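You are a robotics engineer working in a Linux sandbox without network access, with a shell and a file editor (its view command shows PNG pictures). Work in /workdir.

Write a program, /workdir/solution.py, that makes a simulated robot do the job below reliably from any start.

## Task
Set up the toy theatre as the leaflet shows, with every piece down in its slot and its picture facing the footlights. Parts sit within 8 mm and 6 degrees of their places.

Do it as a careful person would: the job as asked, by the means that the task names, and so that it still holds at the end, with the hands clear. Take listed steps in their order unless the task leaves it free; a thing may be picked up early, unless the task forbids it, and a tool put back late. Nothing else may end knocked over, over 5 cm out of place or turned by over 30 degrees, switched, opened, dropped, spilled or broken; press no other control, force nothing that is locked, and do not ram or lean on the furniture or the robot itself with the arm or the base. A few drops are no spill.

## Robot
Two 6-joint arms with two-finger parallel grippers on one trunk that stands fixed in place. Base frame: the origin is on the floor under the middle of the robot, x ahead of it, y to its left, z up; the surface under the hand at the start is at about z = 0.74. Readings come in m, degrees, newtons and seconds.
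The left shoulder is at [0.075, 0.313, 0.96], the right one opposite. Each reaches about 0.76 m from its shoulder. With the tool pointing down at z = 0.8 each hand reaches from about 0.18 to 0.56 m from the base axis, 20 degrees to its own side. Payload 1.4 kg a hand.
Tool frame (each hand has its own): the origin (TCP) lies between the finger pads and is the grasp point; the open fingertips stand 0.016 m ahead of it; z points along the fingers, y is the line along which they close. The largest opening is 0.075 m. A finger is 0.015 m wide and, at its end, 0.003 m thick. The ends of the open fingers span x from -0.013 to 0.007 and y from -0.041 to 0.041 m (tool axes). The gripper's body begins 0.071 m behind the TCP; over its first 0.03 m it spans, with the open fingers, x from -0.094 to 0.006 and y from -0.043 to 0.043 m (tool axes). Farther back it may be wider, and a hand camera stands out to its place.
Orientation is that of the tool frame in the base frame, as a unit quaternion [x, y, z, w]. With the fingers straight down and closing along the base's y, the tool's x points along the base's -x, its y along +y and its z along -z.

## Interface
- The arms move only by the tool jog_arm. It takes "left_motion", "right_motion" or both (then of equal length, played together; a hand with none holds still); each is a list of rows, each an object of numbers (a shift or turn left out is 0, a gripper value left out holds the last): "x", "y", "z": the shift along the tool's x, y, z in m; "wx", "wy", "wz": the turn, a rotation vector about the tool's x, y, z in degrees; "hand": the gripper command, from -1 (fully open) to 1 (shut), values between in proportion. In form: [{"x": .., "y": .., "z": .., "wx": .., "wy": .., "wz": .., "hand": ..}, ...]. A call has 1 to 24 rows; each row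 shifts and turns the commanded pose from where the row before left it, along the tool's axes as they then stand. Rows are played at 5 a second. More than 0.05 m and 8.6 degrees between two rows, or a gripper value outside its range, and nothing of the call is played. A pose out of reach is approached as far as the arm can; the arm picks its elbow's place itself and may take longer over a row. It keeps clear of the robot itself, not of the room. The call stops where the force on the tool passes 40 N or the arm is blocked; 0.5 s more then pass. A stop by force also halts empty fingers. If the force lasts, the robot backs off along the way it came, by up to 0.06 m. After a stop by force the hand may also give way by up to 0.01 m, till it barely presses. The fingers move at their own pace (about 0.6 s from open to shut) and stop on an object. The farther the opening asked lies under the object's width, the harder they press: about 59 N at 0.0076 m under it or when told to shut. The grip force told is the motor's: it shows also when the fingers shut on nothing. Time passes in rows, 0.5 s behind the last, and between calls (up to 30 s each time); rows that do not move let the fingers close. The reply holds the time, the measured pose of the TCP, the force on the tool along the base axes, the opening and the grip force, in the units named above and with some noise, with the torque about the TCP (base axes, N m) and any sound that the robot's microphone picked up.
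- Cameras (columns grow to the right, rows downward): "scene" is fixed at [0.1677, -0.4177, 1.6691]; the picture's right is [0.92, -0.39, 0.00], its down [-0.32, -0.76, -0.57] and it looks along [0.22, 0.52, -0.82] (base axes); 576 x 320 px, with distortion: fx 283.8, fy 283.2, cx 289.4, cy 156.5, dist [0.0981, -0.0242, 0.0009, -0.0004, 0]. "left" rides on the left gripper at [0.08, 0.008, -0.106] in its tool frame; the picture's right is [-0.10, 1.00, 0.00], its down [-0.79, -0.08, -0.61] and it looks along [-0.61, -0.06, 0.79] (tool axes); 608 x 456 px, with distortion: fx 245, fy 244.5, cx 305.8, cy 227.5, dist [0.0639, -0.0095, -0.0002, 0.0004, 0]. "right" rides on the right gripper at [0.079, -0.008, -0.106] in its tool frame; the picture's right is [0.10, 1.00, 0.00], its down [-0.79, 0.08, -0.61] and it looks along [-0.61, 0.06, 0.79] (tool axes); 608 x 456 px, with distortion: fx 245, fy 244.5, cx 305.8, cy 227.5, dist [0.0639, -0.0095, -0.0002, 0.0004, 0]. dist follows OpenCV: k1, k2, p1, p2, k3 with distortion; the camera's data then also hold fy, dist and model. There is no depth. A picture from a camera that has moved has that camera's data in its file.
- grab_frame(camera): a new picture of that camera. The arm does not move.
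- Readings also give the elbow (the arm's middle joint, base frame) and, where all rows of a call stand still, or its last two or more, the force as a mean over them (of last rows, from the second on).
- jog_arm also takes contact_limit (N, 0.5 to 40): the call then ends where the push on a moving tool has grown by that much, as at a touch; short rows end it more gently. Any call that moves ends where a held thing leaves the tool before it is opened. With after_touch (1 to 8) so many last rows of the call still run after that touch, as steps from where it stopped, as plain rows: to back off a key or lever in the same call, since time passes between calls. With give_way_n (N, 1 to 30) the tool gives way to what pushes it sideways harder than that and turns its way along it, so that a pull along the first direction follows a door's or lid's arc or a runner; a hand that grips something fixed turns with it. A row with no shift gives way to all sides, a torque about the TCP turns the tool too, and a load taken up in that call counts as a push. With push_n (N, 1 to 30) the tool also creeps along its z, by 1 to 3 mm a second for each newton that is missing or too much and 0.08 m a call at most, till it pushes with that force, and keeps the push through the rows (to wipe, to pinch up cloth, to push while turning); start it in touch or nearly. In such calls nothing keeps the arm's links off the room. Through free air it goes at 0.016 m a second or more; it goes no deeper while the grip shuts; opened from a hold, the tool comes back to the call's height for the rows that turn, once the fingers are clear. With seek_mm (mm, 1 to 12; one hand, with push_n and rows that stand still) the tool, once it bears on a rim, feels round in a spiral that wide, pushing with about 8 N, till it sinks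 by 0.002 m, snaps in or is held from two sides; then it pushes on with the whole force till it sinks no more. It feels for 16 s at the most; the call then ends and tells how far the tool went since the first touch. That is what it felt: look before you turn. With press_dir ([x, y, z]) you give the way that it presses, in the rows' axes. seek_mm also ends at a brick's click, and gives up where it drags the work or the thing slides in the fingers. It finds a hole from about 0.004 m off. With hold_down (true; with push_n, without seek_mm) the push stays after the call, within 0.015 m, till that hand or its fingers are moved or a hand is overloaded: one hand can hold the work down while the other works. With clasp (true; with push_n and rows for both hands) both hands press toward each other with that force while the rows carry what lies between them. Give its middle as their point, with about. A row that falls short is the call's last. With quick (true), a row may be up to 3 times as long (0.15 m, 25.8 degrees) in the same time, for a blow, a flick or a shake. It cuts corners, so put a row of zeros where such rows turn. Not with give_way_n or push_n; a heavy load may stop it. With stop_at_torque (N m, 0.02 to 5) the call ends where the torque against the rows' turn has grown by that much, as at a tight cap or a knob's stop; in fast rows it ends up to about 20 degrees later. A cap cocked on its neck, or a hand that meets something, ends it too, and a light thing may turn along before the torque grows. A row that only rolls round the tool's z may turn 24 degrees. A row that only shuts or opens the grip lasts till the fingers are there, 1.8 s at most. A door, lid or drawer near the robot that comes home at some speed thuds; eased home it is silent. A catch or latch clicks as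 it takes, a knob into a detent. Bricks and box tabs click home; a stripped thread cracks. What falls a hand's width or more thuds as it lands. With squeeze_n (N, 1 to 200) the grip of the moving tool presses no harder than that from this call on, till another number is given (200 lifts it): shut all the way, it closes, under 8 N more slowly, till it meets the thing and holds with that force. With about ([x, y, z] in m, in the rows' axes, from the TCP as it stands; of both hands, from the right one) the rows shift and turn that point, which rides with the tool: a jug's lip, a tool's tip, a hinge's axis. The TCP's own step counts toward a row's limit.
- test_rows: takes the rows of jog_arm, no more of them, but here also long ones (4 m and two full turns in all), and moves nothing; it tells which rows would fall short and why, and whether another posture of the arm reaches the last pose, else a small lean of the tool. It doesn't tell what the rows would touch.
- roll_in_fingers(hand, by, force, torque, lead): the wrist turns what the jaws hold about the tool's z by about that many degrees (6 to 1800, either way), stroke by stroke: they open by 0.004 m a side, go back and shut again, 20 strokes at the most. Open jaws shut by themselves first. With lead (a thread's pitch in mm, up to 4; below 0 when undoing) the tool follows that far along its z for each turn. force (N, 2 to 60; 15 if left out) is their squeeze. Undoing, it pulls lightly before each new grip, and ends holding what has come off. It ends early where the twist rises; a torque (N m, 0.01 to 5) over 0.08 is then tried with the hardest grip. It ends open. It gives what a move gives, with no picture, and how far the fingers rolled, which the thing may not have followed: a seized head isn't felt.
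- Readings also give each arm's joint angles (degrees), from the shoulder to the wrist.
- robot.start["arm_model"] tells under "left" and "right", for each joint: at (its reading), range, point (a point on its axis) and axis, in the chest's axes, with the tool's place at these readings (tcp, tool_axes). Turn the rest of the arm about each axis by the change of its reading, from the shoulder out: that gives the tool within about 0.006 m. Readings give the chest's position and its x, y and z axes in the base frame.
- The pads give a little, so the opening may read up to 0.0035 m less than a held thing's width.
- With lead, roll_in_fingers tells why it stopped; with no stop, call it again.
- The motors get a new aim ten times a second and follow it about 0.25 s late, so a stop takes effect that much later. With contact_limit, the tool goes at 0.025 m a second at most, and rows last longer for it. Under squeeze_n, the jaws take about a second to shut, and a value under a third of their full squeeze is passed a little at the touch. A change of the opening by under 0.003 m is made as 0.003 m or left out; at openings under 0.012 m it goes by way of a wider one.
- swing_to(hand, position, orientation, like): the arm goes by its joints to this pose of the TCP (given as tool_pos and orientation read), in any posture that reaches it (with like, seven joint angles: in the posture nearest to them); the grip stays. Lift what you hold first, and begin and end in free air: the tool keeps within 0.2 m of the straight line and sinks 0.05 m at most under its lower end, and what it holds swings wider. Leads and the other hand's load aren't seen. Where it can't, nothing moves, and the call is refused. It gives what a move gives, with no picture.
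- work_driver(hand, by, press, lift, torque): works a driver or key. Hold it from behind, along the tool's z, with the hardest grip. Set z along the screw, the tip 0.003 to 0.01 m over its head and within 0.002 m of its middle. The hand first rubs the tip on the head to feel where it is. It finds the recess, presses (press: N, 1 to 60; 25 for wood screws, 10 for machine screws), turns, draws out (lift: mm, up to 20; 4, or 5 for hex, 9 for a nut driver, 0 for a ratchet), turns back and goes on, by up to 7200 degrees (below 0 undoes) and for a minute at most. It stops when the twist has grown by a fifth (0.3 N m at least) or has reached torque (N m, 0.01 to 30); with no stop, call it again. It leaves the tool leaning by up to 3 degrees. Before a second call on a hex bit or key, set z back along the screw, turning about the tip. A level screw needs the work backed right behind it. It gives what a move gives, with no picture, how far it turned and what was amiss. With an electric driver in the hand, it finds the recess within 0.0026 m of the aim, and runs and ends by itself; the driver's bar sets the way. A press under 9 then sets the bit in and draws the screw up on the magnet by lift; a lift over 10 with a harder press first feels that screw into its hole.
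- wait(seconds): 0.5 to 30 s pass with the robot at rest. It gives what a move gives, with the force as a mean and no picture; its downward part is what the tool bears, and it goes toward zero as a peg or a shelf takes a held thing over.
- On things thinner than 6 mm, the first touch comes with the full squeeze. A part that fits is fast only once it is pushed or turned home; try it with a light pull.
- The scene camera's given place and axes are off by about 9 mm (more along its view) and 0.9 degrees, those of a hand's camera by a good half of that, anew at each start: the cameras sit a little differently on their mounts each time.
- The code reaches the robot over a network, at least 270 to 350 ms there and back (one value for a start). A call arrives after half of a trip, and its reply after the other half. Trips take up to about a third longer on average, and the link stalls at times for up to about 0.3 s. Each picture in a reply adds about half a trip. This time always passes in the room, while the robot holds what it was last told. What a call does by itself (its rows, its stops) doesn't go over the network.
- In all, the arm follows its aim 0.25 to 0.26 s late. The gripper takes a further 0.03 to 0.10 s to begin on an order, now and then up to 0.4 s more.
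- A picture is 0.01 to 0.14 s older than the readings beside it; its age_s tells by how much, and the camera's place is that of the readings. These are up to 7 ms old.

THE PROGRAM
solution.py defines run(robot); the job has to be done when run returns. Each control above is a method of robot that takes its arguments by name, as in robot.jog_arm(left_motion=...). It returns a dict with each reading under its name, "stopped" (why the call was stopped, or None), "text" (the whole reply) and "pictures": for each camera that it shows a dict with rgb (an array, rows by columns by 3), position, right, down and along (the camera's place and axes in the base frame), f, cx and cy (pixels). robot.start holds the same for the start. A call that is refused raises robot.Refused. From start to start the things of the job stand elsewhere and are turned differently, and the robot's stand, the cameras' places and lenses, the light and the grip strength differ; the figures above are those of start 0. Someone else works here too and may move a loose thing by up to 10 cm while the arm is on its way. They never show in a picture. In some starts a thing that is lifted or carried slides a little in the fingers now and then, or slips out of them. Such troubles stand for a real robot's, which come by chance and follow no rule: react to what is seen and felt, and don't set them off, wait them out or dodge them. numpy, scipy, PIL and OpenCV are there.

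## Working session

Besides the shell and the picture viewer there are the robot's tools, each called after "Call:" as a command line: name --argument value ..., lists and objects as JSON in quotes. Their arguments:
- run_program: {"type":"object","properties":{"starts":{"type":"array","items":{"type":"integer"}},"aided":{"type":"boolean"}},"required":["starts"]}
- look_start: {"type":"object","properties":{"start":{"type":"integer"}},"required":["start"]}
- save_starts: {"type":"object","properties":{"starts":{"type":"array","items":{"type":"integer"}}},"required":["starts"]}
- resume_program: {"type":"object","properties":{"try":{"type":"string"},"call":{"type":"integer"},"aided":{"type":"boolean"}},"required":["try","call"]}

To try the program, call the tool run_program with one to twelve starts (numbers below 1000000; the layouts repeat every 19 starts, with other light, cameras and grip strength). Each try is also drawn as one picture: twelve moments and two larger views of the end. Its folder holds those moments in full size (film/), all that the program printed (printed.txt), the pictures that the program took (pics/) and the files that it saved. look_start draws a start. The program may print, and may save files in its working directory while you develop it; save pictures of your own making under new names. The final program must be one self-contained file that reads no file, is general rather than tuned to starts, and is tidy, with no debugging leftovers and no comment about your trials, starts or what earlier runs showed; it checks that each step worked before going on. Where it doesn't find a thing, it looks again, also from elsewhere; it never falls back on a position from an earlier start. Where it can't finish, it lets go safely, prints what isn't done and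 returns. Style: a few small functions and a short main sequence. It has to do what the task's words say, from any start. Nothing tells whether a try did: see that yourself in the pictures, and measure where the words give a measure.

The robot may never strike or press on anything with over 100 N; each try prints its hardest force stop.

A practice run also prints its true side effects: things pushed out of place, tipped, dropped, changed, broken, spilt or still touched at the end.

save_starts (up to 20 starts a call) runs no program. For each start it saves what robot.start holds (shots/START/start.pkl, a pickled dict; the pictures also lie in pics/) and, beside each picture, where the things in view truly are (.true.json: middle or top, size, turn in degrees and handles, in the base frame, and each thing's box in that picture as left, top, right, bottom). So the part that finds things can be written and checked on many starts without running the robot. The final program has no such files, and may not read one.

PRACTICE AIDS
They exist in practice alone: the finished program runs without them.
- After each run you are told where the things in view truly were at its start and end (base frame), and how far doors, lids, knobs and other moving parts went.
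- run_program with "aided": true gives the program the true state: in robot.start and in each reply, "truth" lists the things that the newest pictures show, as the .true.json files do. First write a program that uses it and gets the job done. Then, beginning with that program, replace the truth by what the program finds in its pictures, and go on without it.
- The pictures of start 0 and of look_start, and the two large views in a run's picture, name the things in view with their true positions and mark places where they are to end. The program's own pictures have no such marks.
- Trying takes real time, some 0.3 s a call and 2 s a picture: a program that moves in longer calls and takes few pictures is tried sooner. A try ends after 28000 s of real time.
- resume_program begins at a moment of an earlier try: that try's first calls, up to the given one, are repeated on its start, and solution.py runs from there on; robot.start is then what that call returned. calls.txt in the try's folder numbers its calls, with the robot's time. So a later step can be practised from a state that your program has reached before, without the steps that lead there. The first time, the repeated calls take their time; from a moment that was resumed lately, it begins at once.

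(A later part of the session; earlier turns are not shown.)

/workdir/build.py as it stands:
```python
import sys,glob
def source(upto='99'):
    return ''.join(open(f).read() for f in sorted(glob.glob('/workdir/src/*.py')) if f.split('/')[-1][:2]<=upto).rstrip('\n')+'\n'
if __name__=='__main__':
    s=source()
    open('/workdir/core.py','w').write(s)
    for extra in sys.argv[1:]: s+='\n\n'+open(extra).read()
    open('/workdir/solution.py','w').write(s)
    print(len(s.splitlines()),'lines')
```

Call:
run_program --starts '[30,11,32,13,9]'

```text
start 30: the program ran to its end; ended at 1416 s after 376 calls; force stops 0; side effects: none; picture: runs/021_start30/film.png
truly, at the start (base frame, m): theatre stage middle [0.464, -0.001, 0.764], turned 6.0 degrees; blue wave cutout middle [0.301, 0.298, 0.786], turned -80.0 degrees; ship cutout middle [0.332, -0.266, 0.81], turned -74.0 degrees; teal wave cutout middle [0.368, -0.39, 0.775], turned -74.0 degrees; lighthouse cutout middle [0.425, -0.374, 0.829], turned -74.0 degrees; castle cutout middle [0.35, 0.368, 0.826], turned -80.0 degrees; tree cutout middle [0.371, 0.25, 0.834], turned -80.0 degrees; cliff cutout middle [0.392, -0.258, 0.832], turned -74.0 degrees; sky backdrop middle [0.419, 0.319, 0.841], turned -80.0 degrees; theatre arch middle [0.466, -0.299, 0.858], turned -74.0 degrees; brass footlight middle [0.282, 0.519, 0.749], turned 24.0 degrees; brass footlight middle [0.572, -0.375, 0.76], turned 68.0 degrees; scenery holder middle [0.331, 0.304, 0.756], turned -80.0 degrees; scenery holder middle [0.38, -0.324, 0.756], turned -74.0 degrees
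truly, at the end (base frame, m): theatre stage middle [0.464, -0.001, 0.764], turned 6.0 degrees; blue wave cutout middle [0.301, 0.298, 0.786], turned -80.0 degrees; ship cutout middle [0.246, 0.081, 0.779], turned 113.0 degrees; teal wave cutout middle [0.421, -0.505, 0.77], turned -71.0 degrees; lighthouse cutout middle [0.585, -0.642, 0.742], turned 17.0 degrees; castle cutout middle [0.35, 0.368, 0.826], turned -80.0 degrees; tree cutout middle [0.371, 0.25, 0.834], turned -80.0 degrees; cliff cutout middle [0.392, -0.258, 0.832], turned -74.0 degrees; sky backdrop middle [0.419, 0.319, 0.841], turned -80.0 degrees; theatre arch middle [0.466, -0.299, 0.858], turned -74.0 degrees; brass footlight middle [0.282, 0.519, 0.749], turned 24.0 degrees; brass footlight middle [0.572, -0.375, 0.76], turned 68.0 degrees; scenery holder middle [0.331, 0.304, 0.756], turned -80.0 degrees; scenery holder middle [0.38, -0.324, 0.756], turned -74.0 degrees
/workdir/runs/021_start30 ['teal wave', 'ship', 'lighthouse']
[25] teal wave: dropped on purpose
[45] teal wave: the teal wave was not found
[67] teal wave: the teal wave was not found
[83] teal wave: the teal wave was not found
[105] teal wave: the teal wave was not found
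[125] teal wave: the teal wave was not found
[149] teal wave: the teal wave was not found
[169] teal wave: the teal wave was not found
[169] teal wave GIVEN UP
[185] ship: dropped on purpose
[208] ship: the ship was not found
[230] ship: the ship was not found
[251] ship: the ship was not found
[269] ship: the ship was not found
[286] ship: the ship was not found
[304] ship: the ship was not found
[326] ship: the ship was not found
[326] ship GIVEN UP
[340] lighthouse: dropped on purpose
[362] lighthouse: the lighthouse was not found
[371] lighthouse: the lighthouse cannot be reached
[371] lighthouse: the lighthouse cannot be reached
[371] lighthouse: the lighthouse cannot be reached
[371] lighthouse: the lighthouse cannot be reached
[371] lighthouse: the lighthouse cannot be reached
[371] lighthouse: the lighthouse cannot be reached
[371] lighthouse GIVEN UP
[376] Not done: teal wave
calls 377 robot 1416 real 1677 cpu 601

start 11: the program ran to its end; ended at 1042 s after 317 calls; force stops 0; side effects: none; picture: runs/021_start11/film.png
truly, at the start (base frame, m): theatre stage middle [0.464, -0.001, 0.764], turned 6.0 degrees; blue wave cutout middle [0.301, 0.298, 0.786], turned -80.0 degrees; ship cutout middle [0.332, -0.266, 0.81], turned -74.0 degrees; teal wave cutout middle [0.368, -0.39, 0.775], turned -74.0 degrees; lighthouse cutout middle [0.425, -0.374, 0.829], turned -74.0 degrees; castle cutout middle [0.35, 0.368, 0.826], turned -80.0 degrees; tree cutout middle [0.371, 0.25, 0.834], turned -80.0 degrees; cliff cutout middle [0.392, -0.258, 0.832], turned -74.0 degrees; sky backdrop middle [0.419, 0.319, 0.841], turned -80.0 degrees; theatre arch middle [0.466, -0.299, 0.858], turned -74.0 degrees; brass footlight middle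 [0.282, 0.519, 0.749], turned 24.0 degrees; brass footlight middle [0.572, -0.375, 0.76], turned 68.0 degrees; scenery holder middle [0.331, 0.304, 0.756], turned -80.0 degrees; scenery holder middle [0.38, -0.324, 0.756], turned -74.0 degrees
truly, at the end (base frame, m): theatre stage middle [0.464, -0.001, 0.764], turned 6.0 degrees; blue wave cutout middle [0.457, 0.058, 0.802], turned 6.0 degrees; ship cutout middle [0.282, -0.293, 0.81], turned -71.0 degrees; teal wave cutout middle [0.325, -0.415, 0.775], turned -71.0 degrees; lighthouse cutout middle [0.381, -0.395, 0.829], turned -71.0 degrees; castle cutout middle [0.386, 0.193, 0.793], turned 100.0 degrees; tree cutout middle [0.52, -0.265, 0.742], turned -118.0 degrees; cliff cutout middle [0.342, -0.282, 0.832], turned -71.0 degrees; sky backdrop middle [0.419, 0.319, 0.841], turned -80.0 degrees; theatre arch middle [0.416, -0.32, 0.858], turned -71.0 degrees; brass footlight middle [0.282, 0.519, 0.749], turned 24.0 degrees; brass footlight middle [0.572, -0.375, 0.76], turned 68.0 degrees; scenery holder middle [0.334, -0.349, 0.756], turned -71.0 degrees; scenery holder middle [0.331, 0.303, 0.756], turned -80.0 degrees
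/workdir/runs/021_start11 ['blue wave', 'castle', 'tree']
[25] blue wave: dropped on purpose
[71] blue wave seated
[85] castle: dropped on purpose
[104] castle: the castle was not found
[122] castle: the castle was not found
[141] castle: the castle was not found
[160] castle: the castle was not found
[182] castle: the castle was not found
[200] castle: the castle was not found
[220] castle: the castle was not found
[220] castle GIVEN UP
[235] tree: the fingers missed the tree
[248] tree: the left holder is not seen where it was
[262] tree: dropped on purpose
[268] tree: the tree is not seen in the hand
[281] tree: the tree is not seen in the hand
[292] tree: the tree is not seen in the hand
[302] tree: the tree is not seen in the hand
[311] tree: the right arm was stopped: stopped in row 1 (left hand): the held thing left the tool; the commanded pose is now the measured one
[312] tree GIVEN UP
[317] Not done: blue wave
calls 318 robot 1041 real 1434 cpu 368

start 32: the program ran to its end; ended at 862 s after 252 calls; force stops 0; side effects: none; picture: runs/021_start32/film.png
truly, at the start (base frame, m): theatre stage middle [0.347, -0.036, 0.764], turned -89.0 degrees; blue wave cutout middle [0.285, 0.284, 0.786], turned -97.0 degrees; ship cutout middle [0.349, -0.308, 0.81], turned -79.0 degrees; teal wave cutout middle [0.373, -0.434, 0.775], turned -79.0 degrees; lighthouse cutout middle [0.432, -0.423, 0.829], turned -79.0 degrees; castle cutout middle [0.352, 0.336, 0.826], turned -97.0 degrees; tree cutout middle [0.337, 0.217, 0.834], turned -97.0 degrees; cliff cutout middle [0.409, -0.305, 0.832], turned -79.0 degrees; sky backdrop middle [0.404, 0.269, 0.841], turned -97.0 degrees; theatre arch middle [0.48, -0.353, 0.858], turned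 -79.0 degrees; brass footlight middle [0.203, 0.364, 0.76], turned 157.0 degrees; brass footlight middle [0.217, -0.355, 0.76], turned 63.0 degrees; scenery holder middle [0.315, 0.28, 0.756], turned -97.0 degrees; scenery holder middle [0.391, -0.37, 0.756], turned -79.0 degrees; leaflet middle [0.651, -0.099, 0.873], turned -92.0 degrees
truly, at the end (base frame, m): theatre stage middle [0.347, -0.036, 0.764], turned -89.0 degrees; blue wave cutout middle [0.285, 0.284, 0.786], turned -97.0 degrees; ship cutout middle [0.349, -0.307, 0.81], turned -79.0 degrees; teal wave cutout middle [0.373, -0.434, 0.775], turned -79.0 degrees; lighthouse cutout middle [0.43, -0.423, 0.829], turned -79.0 degrees; castle cutout middle [0.352, 0.336, 0.826], turned -97.0 degrees; tree cutout middle [0.337, 0.217, 0.834], turned -97.0 degrees; cliff cutout middle [0.283, -0.201, 0.742], turned 85.0 degrees; sky backdrop middle [0.526, 0.135, 0.795], turned -85.0 degrees; theatre arch middle [0.513, -0.3, 0.802], turned -80.0 degrees; brass footlight middle [0.217, -0.355, 0.76], turned 63.0 degrees; scenery holder middle [0.391, -0.37, 0.756], turned -79.0 degrees; scenery holder middle [0.315, 0.28, 0.756], turned -97.0 degrees
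/workdir/runs/021_start32 ['cliff', 'sky', 'arch']
[25] cliff: dropped on purpose
[44] cliff: the cliff was not found
[59] cliff: the cliff was not found
[76] cliff: the cliff was not found
[94] cliff: the cliff was not found
[114] cliff: the cliff was not found
[133] cliff: the cliff was not found
[151] cliff: the cliff was not found
[151] cliff GIVEN UP
[165] sky: dropped on purpose
[171] sky: the sky cannot be reached
[171] sky: the sky cannot be reached
[171] sky: the sky cannot be reached
[171] sky: the sky cannot be reached
[171] sky: the sky cannot be reached
[171] sky: the sky cannot be reached
[171] sky: the sky cannot be reached
[171] sky GIVEN UP
[185] arch: dropped on purpose
[200] arch: the arch is not seen where it was
[221] arch: the arch was not found
[229] arch: the arch is not seen where it was
[248] arch: the arch cannot be reached
[248] arch: the arch cannot be reached
[248] arch: the arch cannot be reached
[248] arch: the arch cannot be reached
[248] arch GIVEN UP
[252] Not done: cliff
calls 253 robot 862 real 1130 cpu 416

start 13: the program ran to its end; ended at 792 s after 276 calls; force stops 0; side effects: none; picture: runs/021_start13/film.png
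truly, at the start (base frame, m): theatre stage middle [0.347, -0.036, 0.764], turned -89.0 degrees; blue wave cutout middle [0.285, 0.284, 0.786], turned -97.0 degrees; ship cutout middle [0.349, -0.308, 0.81], turned -79.0 degrees; teal wave cutout middle [0.373, -0.434, 0.775], turned -79.0 degrees; lighthouse cutout middle [0.432, -0.423, 0.829], turned -79.0 degrees; castle cutout middle [0.352, 0.336, 0.826], turned -97.0 degrees; tree cutout middle [0.337, 0.217, 0.834], turned -97.0 degrees; cliff cutout middle [0.409, -0.305, 0.832], turned -79.0 degrees; sky backdrop middle [0.404, 0.269, 0.841], turned -97.0 degrees; theatre arch middle [0.48, -0.353, 0.858], turned -79.0 degrees; brass footlight middle [0.203, 0.364, 0.76], turned 157.0 degrees; brass footlight middle [0.217, -0.355, 0.76], turned 63.0 degrees; scenery holder middle [0.315, 0.28, 0.756], turned -97.0 degrees; scenery holder middle [0.391, -0.37, 0.756], turned -79.0 degrees; leaflet middle [0.651, -0.099, 0.873], turned -92.0 degrees
truly, at the end (base frame, m): theatre stage middle [0.347, -0.036, 0.764], turned -89.0 degrees; blue wave cutout middle [0.285, 0.284, 0.786], turned -97.0 degrees; ship cutout middle [0.373, -0.042, 0.826], turned -89.0 degrees; teal wave cutout middle [0.36, -0.465, 0.775], turned -79.0 degrees; lighthouse cutout middle [0.419, -0.452, 0.829], turned -79.0 degrees; castle cutout middle [0.352, 0.336, 0.826], turned -97.0 degrees; tree cutout middle [0.337, 0.217, 0.834], turned -97.0 degrees; cliff cutout middle [0.397, -0.335, 0.832], turned -80.0 degrees; sky backdrop middle [0.404, 0.269, 0.841], turned -97.0 degrees; theatre arch middle [0.467, -0.382, 0.858], turned -79.0 degrees; brass footlight middle [0.248, -0.098, 0.794], turned -72.0 degrees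; brass footlight middle [0.245, 0.021, 0.794], turned -98.0 degrees; scenery holder middle [0.378, -0.399, 0.756], turned -79.0 degrees; scenery holder middle [0.315, 0.28, 0.756], turned -97.0 degrees
/workdir/runs/021_start13 ['first footlight', 'second footlight', 'ship']
[30] first footlight: dropped on purpose
[115] first footlight seated
[128] second footlight: dropped on purpose
[203] second footlight seated
[216] ship: dropped on purpose
[272] ship seated
[276] Not done: first footlight
calls 277 robot 792 real 1032 cpu 211

start 9: the program ran to its end; ended at 1070 s after 307 calls; force stops 0; side effects: none; picture: runs/021_start9/film.png
truly, at the start (base frame, m): theatre stage middle [0.444, 0.063, 0.764], turned -88.0 degrees; blue wave cutout middle [0.375, 0.396, 0.786], turned -79.0 degrees; ship cutout middle [0.448, -0.209, 0.81], turned -106.0 degrees; teal wave cutout middle [0.413, -0.333, 0.775], turned -106.0 degrees; lighthouse cutout middle [0.47, -0.35, 0.829], turned -106.0 degrees; castle cutout middle [0.423, 0.467, 0.826], turned -79.0 degrees; tree cutout middle [0.445, 0.349, 0.834], turned -79.0 degrees; cliff cutout middle [0.503, -0.235, 0.832], turned -106.0 degrees; sky backdrop middle [0.493, 0.419, 0.841], turned -79.0 degrees; theatre arch middle [0.544, -0.309, 0.858], turned -106.0 degrees; brass footlight middle [0.58, 0.268, 0.76], turned -91.0 degrees; brass footlight middle [0.275, -0.056, 0.76], turned 0.0 degrees; scenery holder middle [0.405, 0.402, 0.756], turned -79.0 degrees; scenery holder middle [0.458, -0.284, 0.756], turned -106.0 degrees
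truly, at the end (base frame, m): theatre stage middle [0.444, 0.063, 0.764], turned -88.0 degrees; blue wave cutout middle [0.375, 0.396, 0.786], turned -79.0 degrees; ship cutout middle [0.448, -0.209, 0.81], turned -107.0 degrees; teal wave cutout middle [0.432, -0.293, 0.774], turned -150.0 degrees; lighthouse cutout middle [0.47, -0.35, 0.829], turned -106.0 degrees; castle cutout middle [0.423, 0.467, 0.826], turned -79.0 degrees; tree cutout middle [0.41, -0.038, 0.85], turned -89.0 degrees; cliff cutout middle [0.503, -0.235, 0.832], turned -106.0 degrees; sky backdrop middle [0.493, 0.419, 0.841], turned -79.0 degrees; theatre arch middle [0.375, 0.062, 0.874], turned -88.0 degrees; brass footlight middle [0.58, 0.268, 0.76], turned -91.0 degrees; brass footlight middle [0.275, -0.056, 0.76], turned 0.0 degrees; scenery holder middle [0.405, 0.402, 0.756], turned -79.0 degrees
/workdir/runs/021_start9 ['tree', 'teal wave', 'arch']
[25] tree: dropped on purpose
[43] tree: the tree was not found
[109] tree seated
[123] teal wave: dropped on purpose
[146] teal wave: the teal wave was not found
[169] teal wave: the teal wave was not found
[191] teal wave: the teal wave was not found
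[213] teal wave: the teal wave was not found
[229] teal wave: the teal wave was not found
[253] teal wave: the teal wave was not found
[273] teal wave: the teal wave was not found
[273] teal wave GIVEN UP
[286] arch: dropped on purpose
[303] arch seated
[307] Not done: tree
calls 308 robot 1070 real 1335 cpu 404
```

```bash
cd /workdir && ls && wc -l src/* && ls runs | tail -12 && python3 build.py dev.py && wc -l solution.py
```

```text
an10.py
an3.py
an4.py
an5.py
an6.py
an7.py
an8.py
an9.py
ba_stage.py
base.py
build.py
camlib.py
core.py
dev.py
dev_an.py
exp1.py
exp2.py
exp3.py
exp4.py
exphead.py
explore1.py
explore2.py
explore3.py
fingers_fit.py
lg.py
m4.py
mock.py
mont.py
oracle.py
outl.py
pics
reach.py
replay.py
runlib.py
runs
shots
solution.py
src
start0
sub.py
summ.py
t_feas.py
t_fing.py
t_glob.py
t_leaf.py
t_vis1.py
tmp
truthlib.py
viz.py
    73 src/00_head.py
   256 src/10_things.py
   115 src/20_arm.py
   173 src/30_scene.py
   283 src/40_vision.py
   126 src/50_motion.py
   188 src/60_paths.py
   280 src/70_looking.py
   235 src/80_grips.py
    86 src/84_fallen.py
    99 src/85_finding.py
   344 src/90_actions.py
    92 src/99_main.py
  2350 total
019_start3
019_start38
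020_start39
020_start40
020_start41
020_start42
020_start43
021_start11
021_start13
021_start30
021_start32
021_start9
2452 lines
2452 solution.py
```

```bash
cd /workdir && python3 build.py dev.py && tail -5 solution.py && grep -c "drop" solution.py
```

```text
2452 lines
        try: body(rec)
        except Exception: say(traceback.format_exc()); builtins.print(traceback.format_exc()[-900:])
        rec.save(); builtins.print('calls', len(rec.log), 'robot', round(rec.t), 'real', round(_time.time() - t), 'cpu', round(_time.process_time()))
    return run
run = recorded(run)
8
```

Call:
run_program --starts '[44,45,46,58,61]'

```text
start 44: the program ran to its end; ended at 1003 s after 402 calls; force stops 0; side effects: none; picture: runs/022_start44/film.png
truly, at the start (base frame, m): theatre stage middle [0.401, -0.002, 0.764], turned -89.0 degrees; blue wave cutout middle [0.348, 0.357, 0.786], turned -98.0 degrees; ship cutout middle [0.424, -0.278, 0.81], turned -78.0 degrees; teal wave cutout middle [0.45, -0.404, 0.775], turned -78.0 degrees; lighthouse cutout middle [0.509, -0.392, 0.829], turned -78.0 degrees; castle cutout middle [0.416, 0.408, 0.826], turned -98.0 degrees; tree cutout middle [0.399, 0.289, 0.834], turned -98.0 degrees; cliff cutout middle [0.484, -0.274, 0.832], turned -78.0 degrees; sky backdrop middle [0.467, 0.34, 0.841], turned -98.0 degrees; theatre arch middle [0.555, -0.32, 0.858], turned -78.0 degrees; brass footlight middle [0.557, 0.238, 0.76], turned 28.0 degrees; brass footlight middle [0.26, -0.327, 0.76], turned 87.0 degrees; scenery holder middle [0.378, 0.353, 0.756], turned -98.0 degrees; scenery holder middle [0.467, -0.339, 0.756], turned -78.0 degrees
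truly, at the end (base frame, m): theatre stage middle [0.401, -0.002, 0.764], turned -89.0 degrees; blue wave cutout middle [0.461, 0.0, 0.802], turned -89.0 degrees; ship cutout middle [0.427, -0.008, 0.826], turned -89.0 degrees; teal wave cutout middle [0.393, -0.003, 0.791], turned -89.0 degrees; lighthouse cutout middle [0.459, 0.086, 0.845], turned -89.0 degrees; castle cutout middle [0.463, -0.088, 0.842], turned -89.0 degrees; tree cutout middle [0.367, -0.104, 0.85], turned -89.0 degrees; cliff cutout middle [0.363, 0.096, 0.848], turned -89.0 degrees; sky backdrop middle [0.497, 0.001, 0.857], turned -89.0 degrees; theatre arch middle [0.329, -0.003, 0.874], turned -89.0 degrees; brass footlight middle [0.299, 0.055, 0.794], turned -31.0 degrees; brass footlight middle [0.302, -0.065, 0.794], turned 79.0 degrees; scenery holder middle [0.378, 0.352, 0.756], turned -98.0 degrees; scenery holder middle [0.437, -0.356, 0.756], turned -65.0 degrees
[402] The theatre is set up.
calls 403 robot 1002 real 1010 cpu 177

start 45: the program ran to its end; ended at 1374 s after 553 calls; force stops 0; side effects: none; picture: runs/022_start45/film.png
truly, at the start (base frame, m): theatre stage middle [0.511, -0.059, 0.764], turned -87.0 degrees; blue wave cutout middle [0.468, 0.289, 0.786], turned -101.0 degrees; ship cutout middle [0.416, -0.338, 0.81], turned -86.0 degrees; teal wave cutout middle [0.425, -0.467, 0.775], turned -86.0 degrees; lighthouse cutout middle [0.485, -0.463, 0.829], turned -86.0 degrees; castle cutout middle [0.539, 0.337, 0.826], turned -101.0 degrees; tree cutout middle [0.516, 0.219, 0.834], turned -101.0 degrees; cliff cutout middle [0.477, -0.343, 0.832], turned -86.0 degrees; sky backdrop middle [0.586, 0.266, 0.841],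 turned -101.0 degrees; theatre arch middle [0.54, -0.399, 0.858], turned -86.0 degrees; brass footlight middle [0.34, 0.319, 0.76], turned 0.0 degrees; brass footlight middle [0.325, -0.189, 0.76], turned 88.0 degrees; scenery holder middle [0.498, 0.283, 0.756], turned -101.0 degrees; scenery holder middle [0.451, -0.405, 0.756], turned -86.0 degrees
truly, at the end (base frame, m): theatre stage middle [0.508, -0.061, 0.764], turned -89.0 degrees; blue wave cutout middle [0.568, -0.059, 0.802], turned -89.0 degrees; ship cutout middle [0.535, -0.067, 0.826], turned -88.0 degrees; teal wave cutout middle [0.5, -0.061, 0.791], turned -89.0 degrees; lighthouse cutout middle [0.566, 0.028, 0.845], turned -88.0 degrees; castle cutout middle [0.57, -0.147, 0.842], turned -89.0 degrees; tree cutout middle [0.475, -0.161, 0.85], turned -89.0 degrees; cliff cutout middle [0.47, 0.038, 0.848], turned -89.0 degrees; sky backdrop middle [0.604, -0.058, 0.857], turned -89.0 degrees; theatre arch middle [0.433, -0.062, 0.874], turned -89.0 degrees; brass footlight middle [0.407, -0.004, 0.794], turned -139.0 degrees; brass footlight middle [0.409, -0.124, 0.794], turned 11.0 degrees; scenery holder middle [0.451, -0.405, 0.756], turned -86.0 degrees
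[296] lighthouse: the lighthouse has shifted in the fingers
[327] lighthouse: the lighthouse has shifted in the fingers
[503] arch: the left arm was stopped: out of reach
[508] arch: the left arm was stopped: out of reach
[553] The theatre is set up.
calls 554 robot 1374 real 1394 cpu 263

start 46: the program ran to its end; ended at 1022 s after 406 calls; force stops 0; side effects: none; picture: runs/022_start46/film.png
truly, at the start (base frame, m): theatre stage middle [0.509, 0.148, 0.764], turned -172.0 degrees; blue wave cutout middle [0.381, 0.49, 0.786], turned -88.0 degrees; ship cutout middle [0.385, -0.123, 0.81], turned -90.0 degrees; teal wave cutout middle [0.384, -0.252, 0.775], turned -90.0 degrees; lighthouse cutout middle [0.444, -0.253, 0.829], turned -90.0 degrees; castle cutout middle [0.439, 0.552, 0.826], turned -88.0 degrees; tree cutout middle [0.443, 0.432, 0.834], turned -88.0 degrees; cliff cutout middle [0.445, -0.133, 0.832], turned -90.0 degrees; sky backdrop middle [0.501, 0.494, 0.841], turned -88.0 degrees; theatre arch middle [0.505, -0.193, 0.858], turned -90.0 degrees; brass footlight middle [0.294, 0.159, 0.76], turned -9.0 degrees; brass footlight middle [0.601, -0.081, 0.76], turned 166.0 degrees; scenery holder middle [0.415, -0.192, 0.756], turned -90.0 degrees; scenery holder middle [0.411, 0.491, 0.756], turned -88.0 degrees
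truly, at the end (base frame, m): theatre stage middle [0.509, 0.148, 0.764], turned -172.0 degrees; blue wave cutout middle [0.516, 0.088, 0.802], turned -172.0 degrees; ship cutout middle [0.506, 0.121, 0.826], turned -172.0 degrees; teal wave cutout middle [0.507, 0.156, 0.791], turned -172.0 degrees; lighthouse cutout middle [0.603, 0.101, 0.845], turned -172.0 degrees; castle cutout middle [0.43, 0.076, 0.842], turned -172.0 degrees; tree cutout middle [0.404, 0.169, 0.85], turned -172.0 degrees; cliff cutout middle [0.603, 0.198, 0.848], turned -172.0 degrees; sky backdrop middle [0.521, 0.053, 0.857], turned -172.0 degrees; theatre arch middle [0.498, 0.222, 0.874], turned -172.0 degrees; brass footlight middle [0.435, 0.239, 0.794], turned 90.0 degrees; brass footlight middle [0.554, 0.255, 0.794], turned 124.0 degrees; scenery holder middle [0.411, 0.491, 0.756], turned -88.0 degrees; scenery holder middle [0.415, -0.192, 0.756], turned -90.0 degrees
[406] The theatre is set up.
calls 407 robot 1022 real 991 cpu 186

start 58: the program ran to its end; ended at 1045 s after 437 calls; force stops 0; side effects: none; picture: runs/022_start58/film.png
truly, at the start (base frame, m): theatre stage middle [0.488, 0.144, 0.764], turned -87.0 degrees; blue wave cutout middle [0.439, 0.504, 0.786], turned -113.0 degrees; ship cutout middle [0.359, -0.135, 0.81], turned -82.0 degrees; teal wave cutout middle [0.378, -0.262, 0.775], turned -82.0 degrees; lighthouse cutout middle [0.437, -0.254, 0.829], turned -82.0 degrees; castle cutout middle [0.518, 0.535, 0.826], turned -113.0 degrees; tree cutout middle [0.471, 0.425, 0.834], turned -113.0 degrees; cliff cutout middle [0.42, -0.135, 0.832], turned -82.0 degrees; sky backdrop middle [0.55, 0.457, 0.841],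 turned -113.0 degrees; theatre arch middle [0.488, -0.186, 0.858], turned -82.0 degrees; brass footlight middle [0.302, 0.157, 0.76], turned 131.0 degrees; brass footlight middle [0.6, -0.244, 0.76], turned -136.0 degrees; scenery holder middle [0.399, -0.199, 0.756], turned -82.0 degrees; scenery holder middle [0.467, 0.492, 0.756], turned -113.0 degrees
truly, at the end (base frame, m): theatre stage middle [0.488, 0.144, 0.764], turned -87.0 degrees; blue wave cutout middle [0.547, 0.147, 0.802], turned -87.0 degrees; ship cutout middle [0.514, 0.14, 0.826], turned -87.0 degrees; teal wave cutout middle [0.48, 0.144, 0.791], turned -87.0 degrees; lighthouse cutout middle [0.543, 0.235, 0.845], turned -87.0 degrees; castle cutout middle [0.552, 0.06, 0.842], turned -88.0 degrees; tree cutout middle [0.457, 0.042, 0.85], turned -87.0 degrees; cliff cutout middle [0.446, 0.242, 0.848], turned -87.0 degrees; sky backdrop middle [0.583, 0.149, 0.857], turned -87.0 degrees; theatre arch middle [0.412, 0.139, 0.874], turned -87.0 degrees; brass footlight middle [0.385, 0.199, 0.794], turned 65.0 degrees; brass footlight middle [0.391, 0.079, 0.794], turned -143.0 degrees; scenery holder middle [0.399, -0.199, 0.756], turned -82.0 degrees; scenery holder middle [0.467, 0.492, 0.756], turned -113.0 degrees
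[348] sky: the sky has shifted in the fingers
[369] sky: a short move is beyond the left arm
[437] The theatre is set up.
calls 438 robot 1045 real 1049 cpu 184

start 61: the program ran to its end; ended at 1046 s after 434 calls; force stops 0; side effects: none; picture: runs/022_start61/film.png
truly, at the start (base frame, m): theatre stage middle [0.408, 0.058, 0.764], turned -94.0 degrees; blue wave cutout middle [0.324, 0.411, 0.786], turned -106.0 degrees; ship cutout middle [0.414, -0.223, 0.81], turned -74.0 degrees; teal wave cutout middle [0.45, -0.347, 0.775], turned -74.0 degrees; lighthouse cutout middle [0.508, -0.331, 0.829], turned -74.0 degrees; castle cutout middle [0.399, 0.452, 0.826], turned -106.0 degrees; tree cutout middle [0.366, 0.336, 0.834], turned -106.0 degrees; cliff cutout middle [0.475, -0.215, 0.832], turned -74.0 degrees; sky backdrop middle [0.44, 0.378, 0.841], turned -106.0 degrees; theatre arch middle [0.549, -0.256, 0.858], turned -74.0 degrees; brass footlight middle [0.563, 0.364, 0.76], turned -67.0 degrees; brass footlight middle [0.267, -0.262, 0.76], turned 16.0 degrees; scenery holder middle [0.463, -0.281, 0.756], turned -74.0 degrees; scenery holder middle [0.353, 0.402, 0.756], turned -106.0 degrees
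truly, at the end (base frame, m): theatre stage middle [0.408, 0.058, 0.764], turned -94.0 degrees; blue wave cutout middle [0.468, 0.055, 0.802], turned -94.0 degrees; ship cutout middle [0.434, 0.051, 0.826], turned -94.0 degrees; teal wave cutout middle [0.4, 0.058, 0.791], turned -94.0 degrees; lighthouse cutout middle [0.474, 0.142, 0.845], turned -94.0 degrees; castle cutout middle [0.462, -0.033, 0.842], turned -94.0 degrees; tree cutout middle [0.366, -0.039, 0.85], turned -94.0 degrees; cliff cutout middle [0.379, 0.16, 0.848], turned -94.0 degrees; sky backdrop middle [0.504, 0.053, 0.857], turned -94.0 degrees; theatre arch middle [0.34, 0.063, 0.874], turned -94.0 degrees; brass footlight middle [0.312, 0.125, 0.794], turned 98.0 degrees; brass footlight middle [0.304, 0.005, 0.794], turned 123.0 degrees; scenery holder middle [0.353, 0.402, 0.756], turned -106.0 degrees
[327] sky: the sky has shifted in the fingers
[434] The theatre is set up.
calls 435 robot 1046 real 1015 cpu 160
```

```bash
cd /workdir && ls runs/022_start45 | grep -v "^v" | head -20; awk -F'[][ ]' '$2>=488 && $2<=530' runs/022_start45/dev.txt | grep -v "  line\|off_pl" | cut -c1-190 | head -70
```

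```text
calls.txt
dev.txt
film
film.png
log.pkl
mem.txt
pics
printed.txt
snaps.pkl
solution.py
[488 1191s] CHECK_SLOT  sky stage [ 0. 96.  0.]
[489 1191s] look right stage:0.88 right h:0.97 leaflet:0.79 
[489 1191s] TAKE  arch
[489 1191s]   first_grip  arch -> (16.5 right 368) cpu 14.0
[489 1191s]   grip [ 88. 168.   0.] z [ 0.34 -0.94  0.  ] y [0. 0. 1.]
[489 1191s] GRASP  right arch 368 [0. 0. 0.]
[492 1213s] look right right h:0.82 leaflet:0.70 
[494 1216s] look right right h:0.98 leaflet:0.84 
[496 1220s]   got [ 0.5  0.   1.3  0.  -0.   0. ] gap 0.0043
[496 1220s] HOLD right arch [ 89. 167.   0.]
[497 1223s] HAND_OVER  right arch 551
[503 1248s] !! left hand out of reach, approached as far as the arm can: row 2 (row 2: the arm would meet the other arm; short by 0.011 m and 8.0 degrees)
[503 1248s] PRINT arch: the left arm was stopped: out of reach
[504 1249s] HAND_OVER  right arch 508
[508 1270s] !! left hand out of reach, approached as far as the arm can: row 23 (row 23: the arm would meet the other arm; short by 0.009 m and 2.0 degrees)
[508 1270s] PRINT arch: the left arm was stopped: out of reach
[509 1271s] HAND_OVER  right arch 487
[512 1277s] look left stage:0.89 leaflet:0.70 arch:0.86  grip[-2.5  0.1  0.1  0.2  0.2  0. ]
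[512 1277s]   grip [-124.  120.    0.] z [ 0.77 -0.64  0.  ] y [-0. -0. -1.]
[512 1277s] GRASP  left arch 487 [0. 0. 0.]
[516 1286s] look left left ho:1.00 stage:0.84 leaflet:0.62 arch:0.95  grip[-2.5  0.1  0.1  0.3  0.4 -0. ]
[518 1288s] look left left ho:0.99 stage:0.79 leaflet:0.63 arch:0.89  grip[-2.5  0.1  0.1  0.3  0.6 -0. ]
[520 1293s]   got [1.2 0.  2.  0.  0.  0. ] gap 0.0043
[520 1293s] HOLD left arch [-123.  118.    0.]
[522 1296s] INSERT  left arch stage [  0. -72.   0.]
[527 1317s] look left stage:0.93 right h:0.90 leaflet:1.00  grip[-0.  0.  0.  0. -0.  0.] seat[ 2.8 46.8  1.3  1.   0.2  0.7]
[529 1323s] look right stage:0.87 sky:0.19 right h:0.97 left ho:0.94 leaflet:0.54 arch:0.93  grip[-3.3  0.2 -2.7 -0.   0.4 -0. ] seat[ 3.7 43.4  1.6  1.   0.1  1.1]
```

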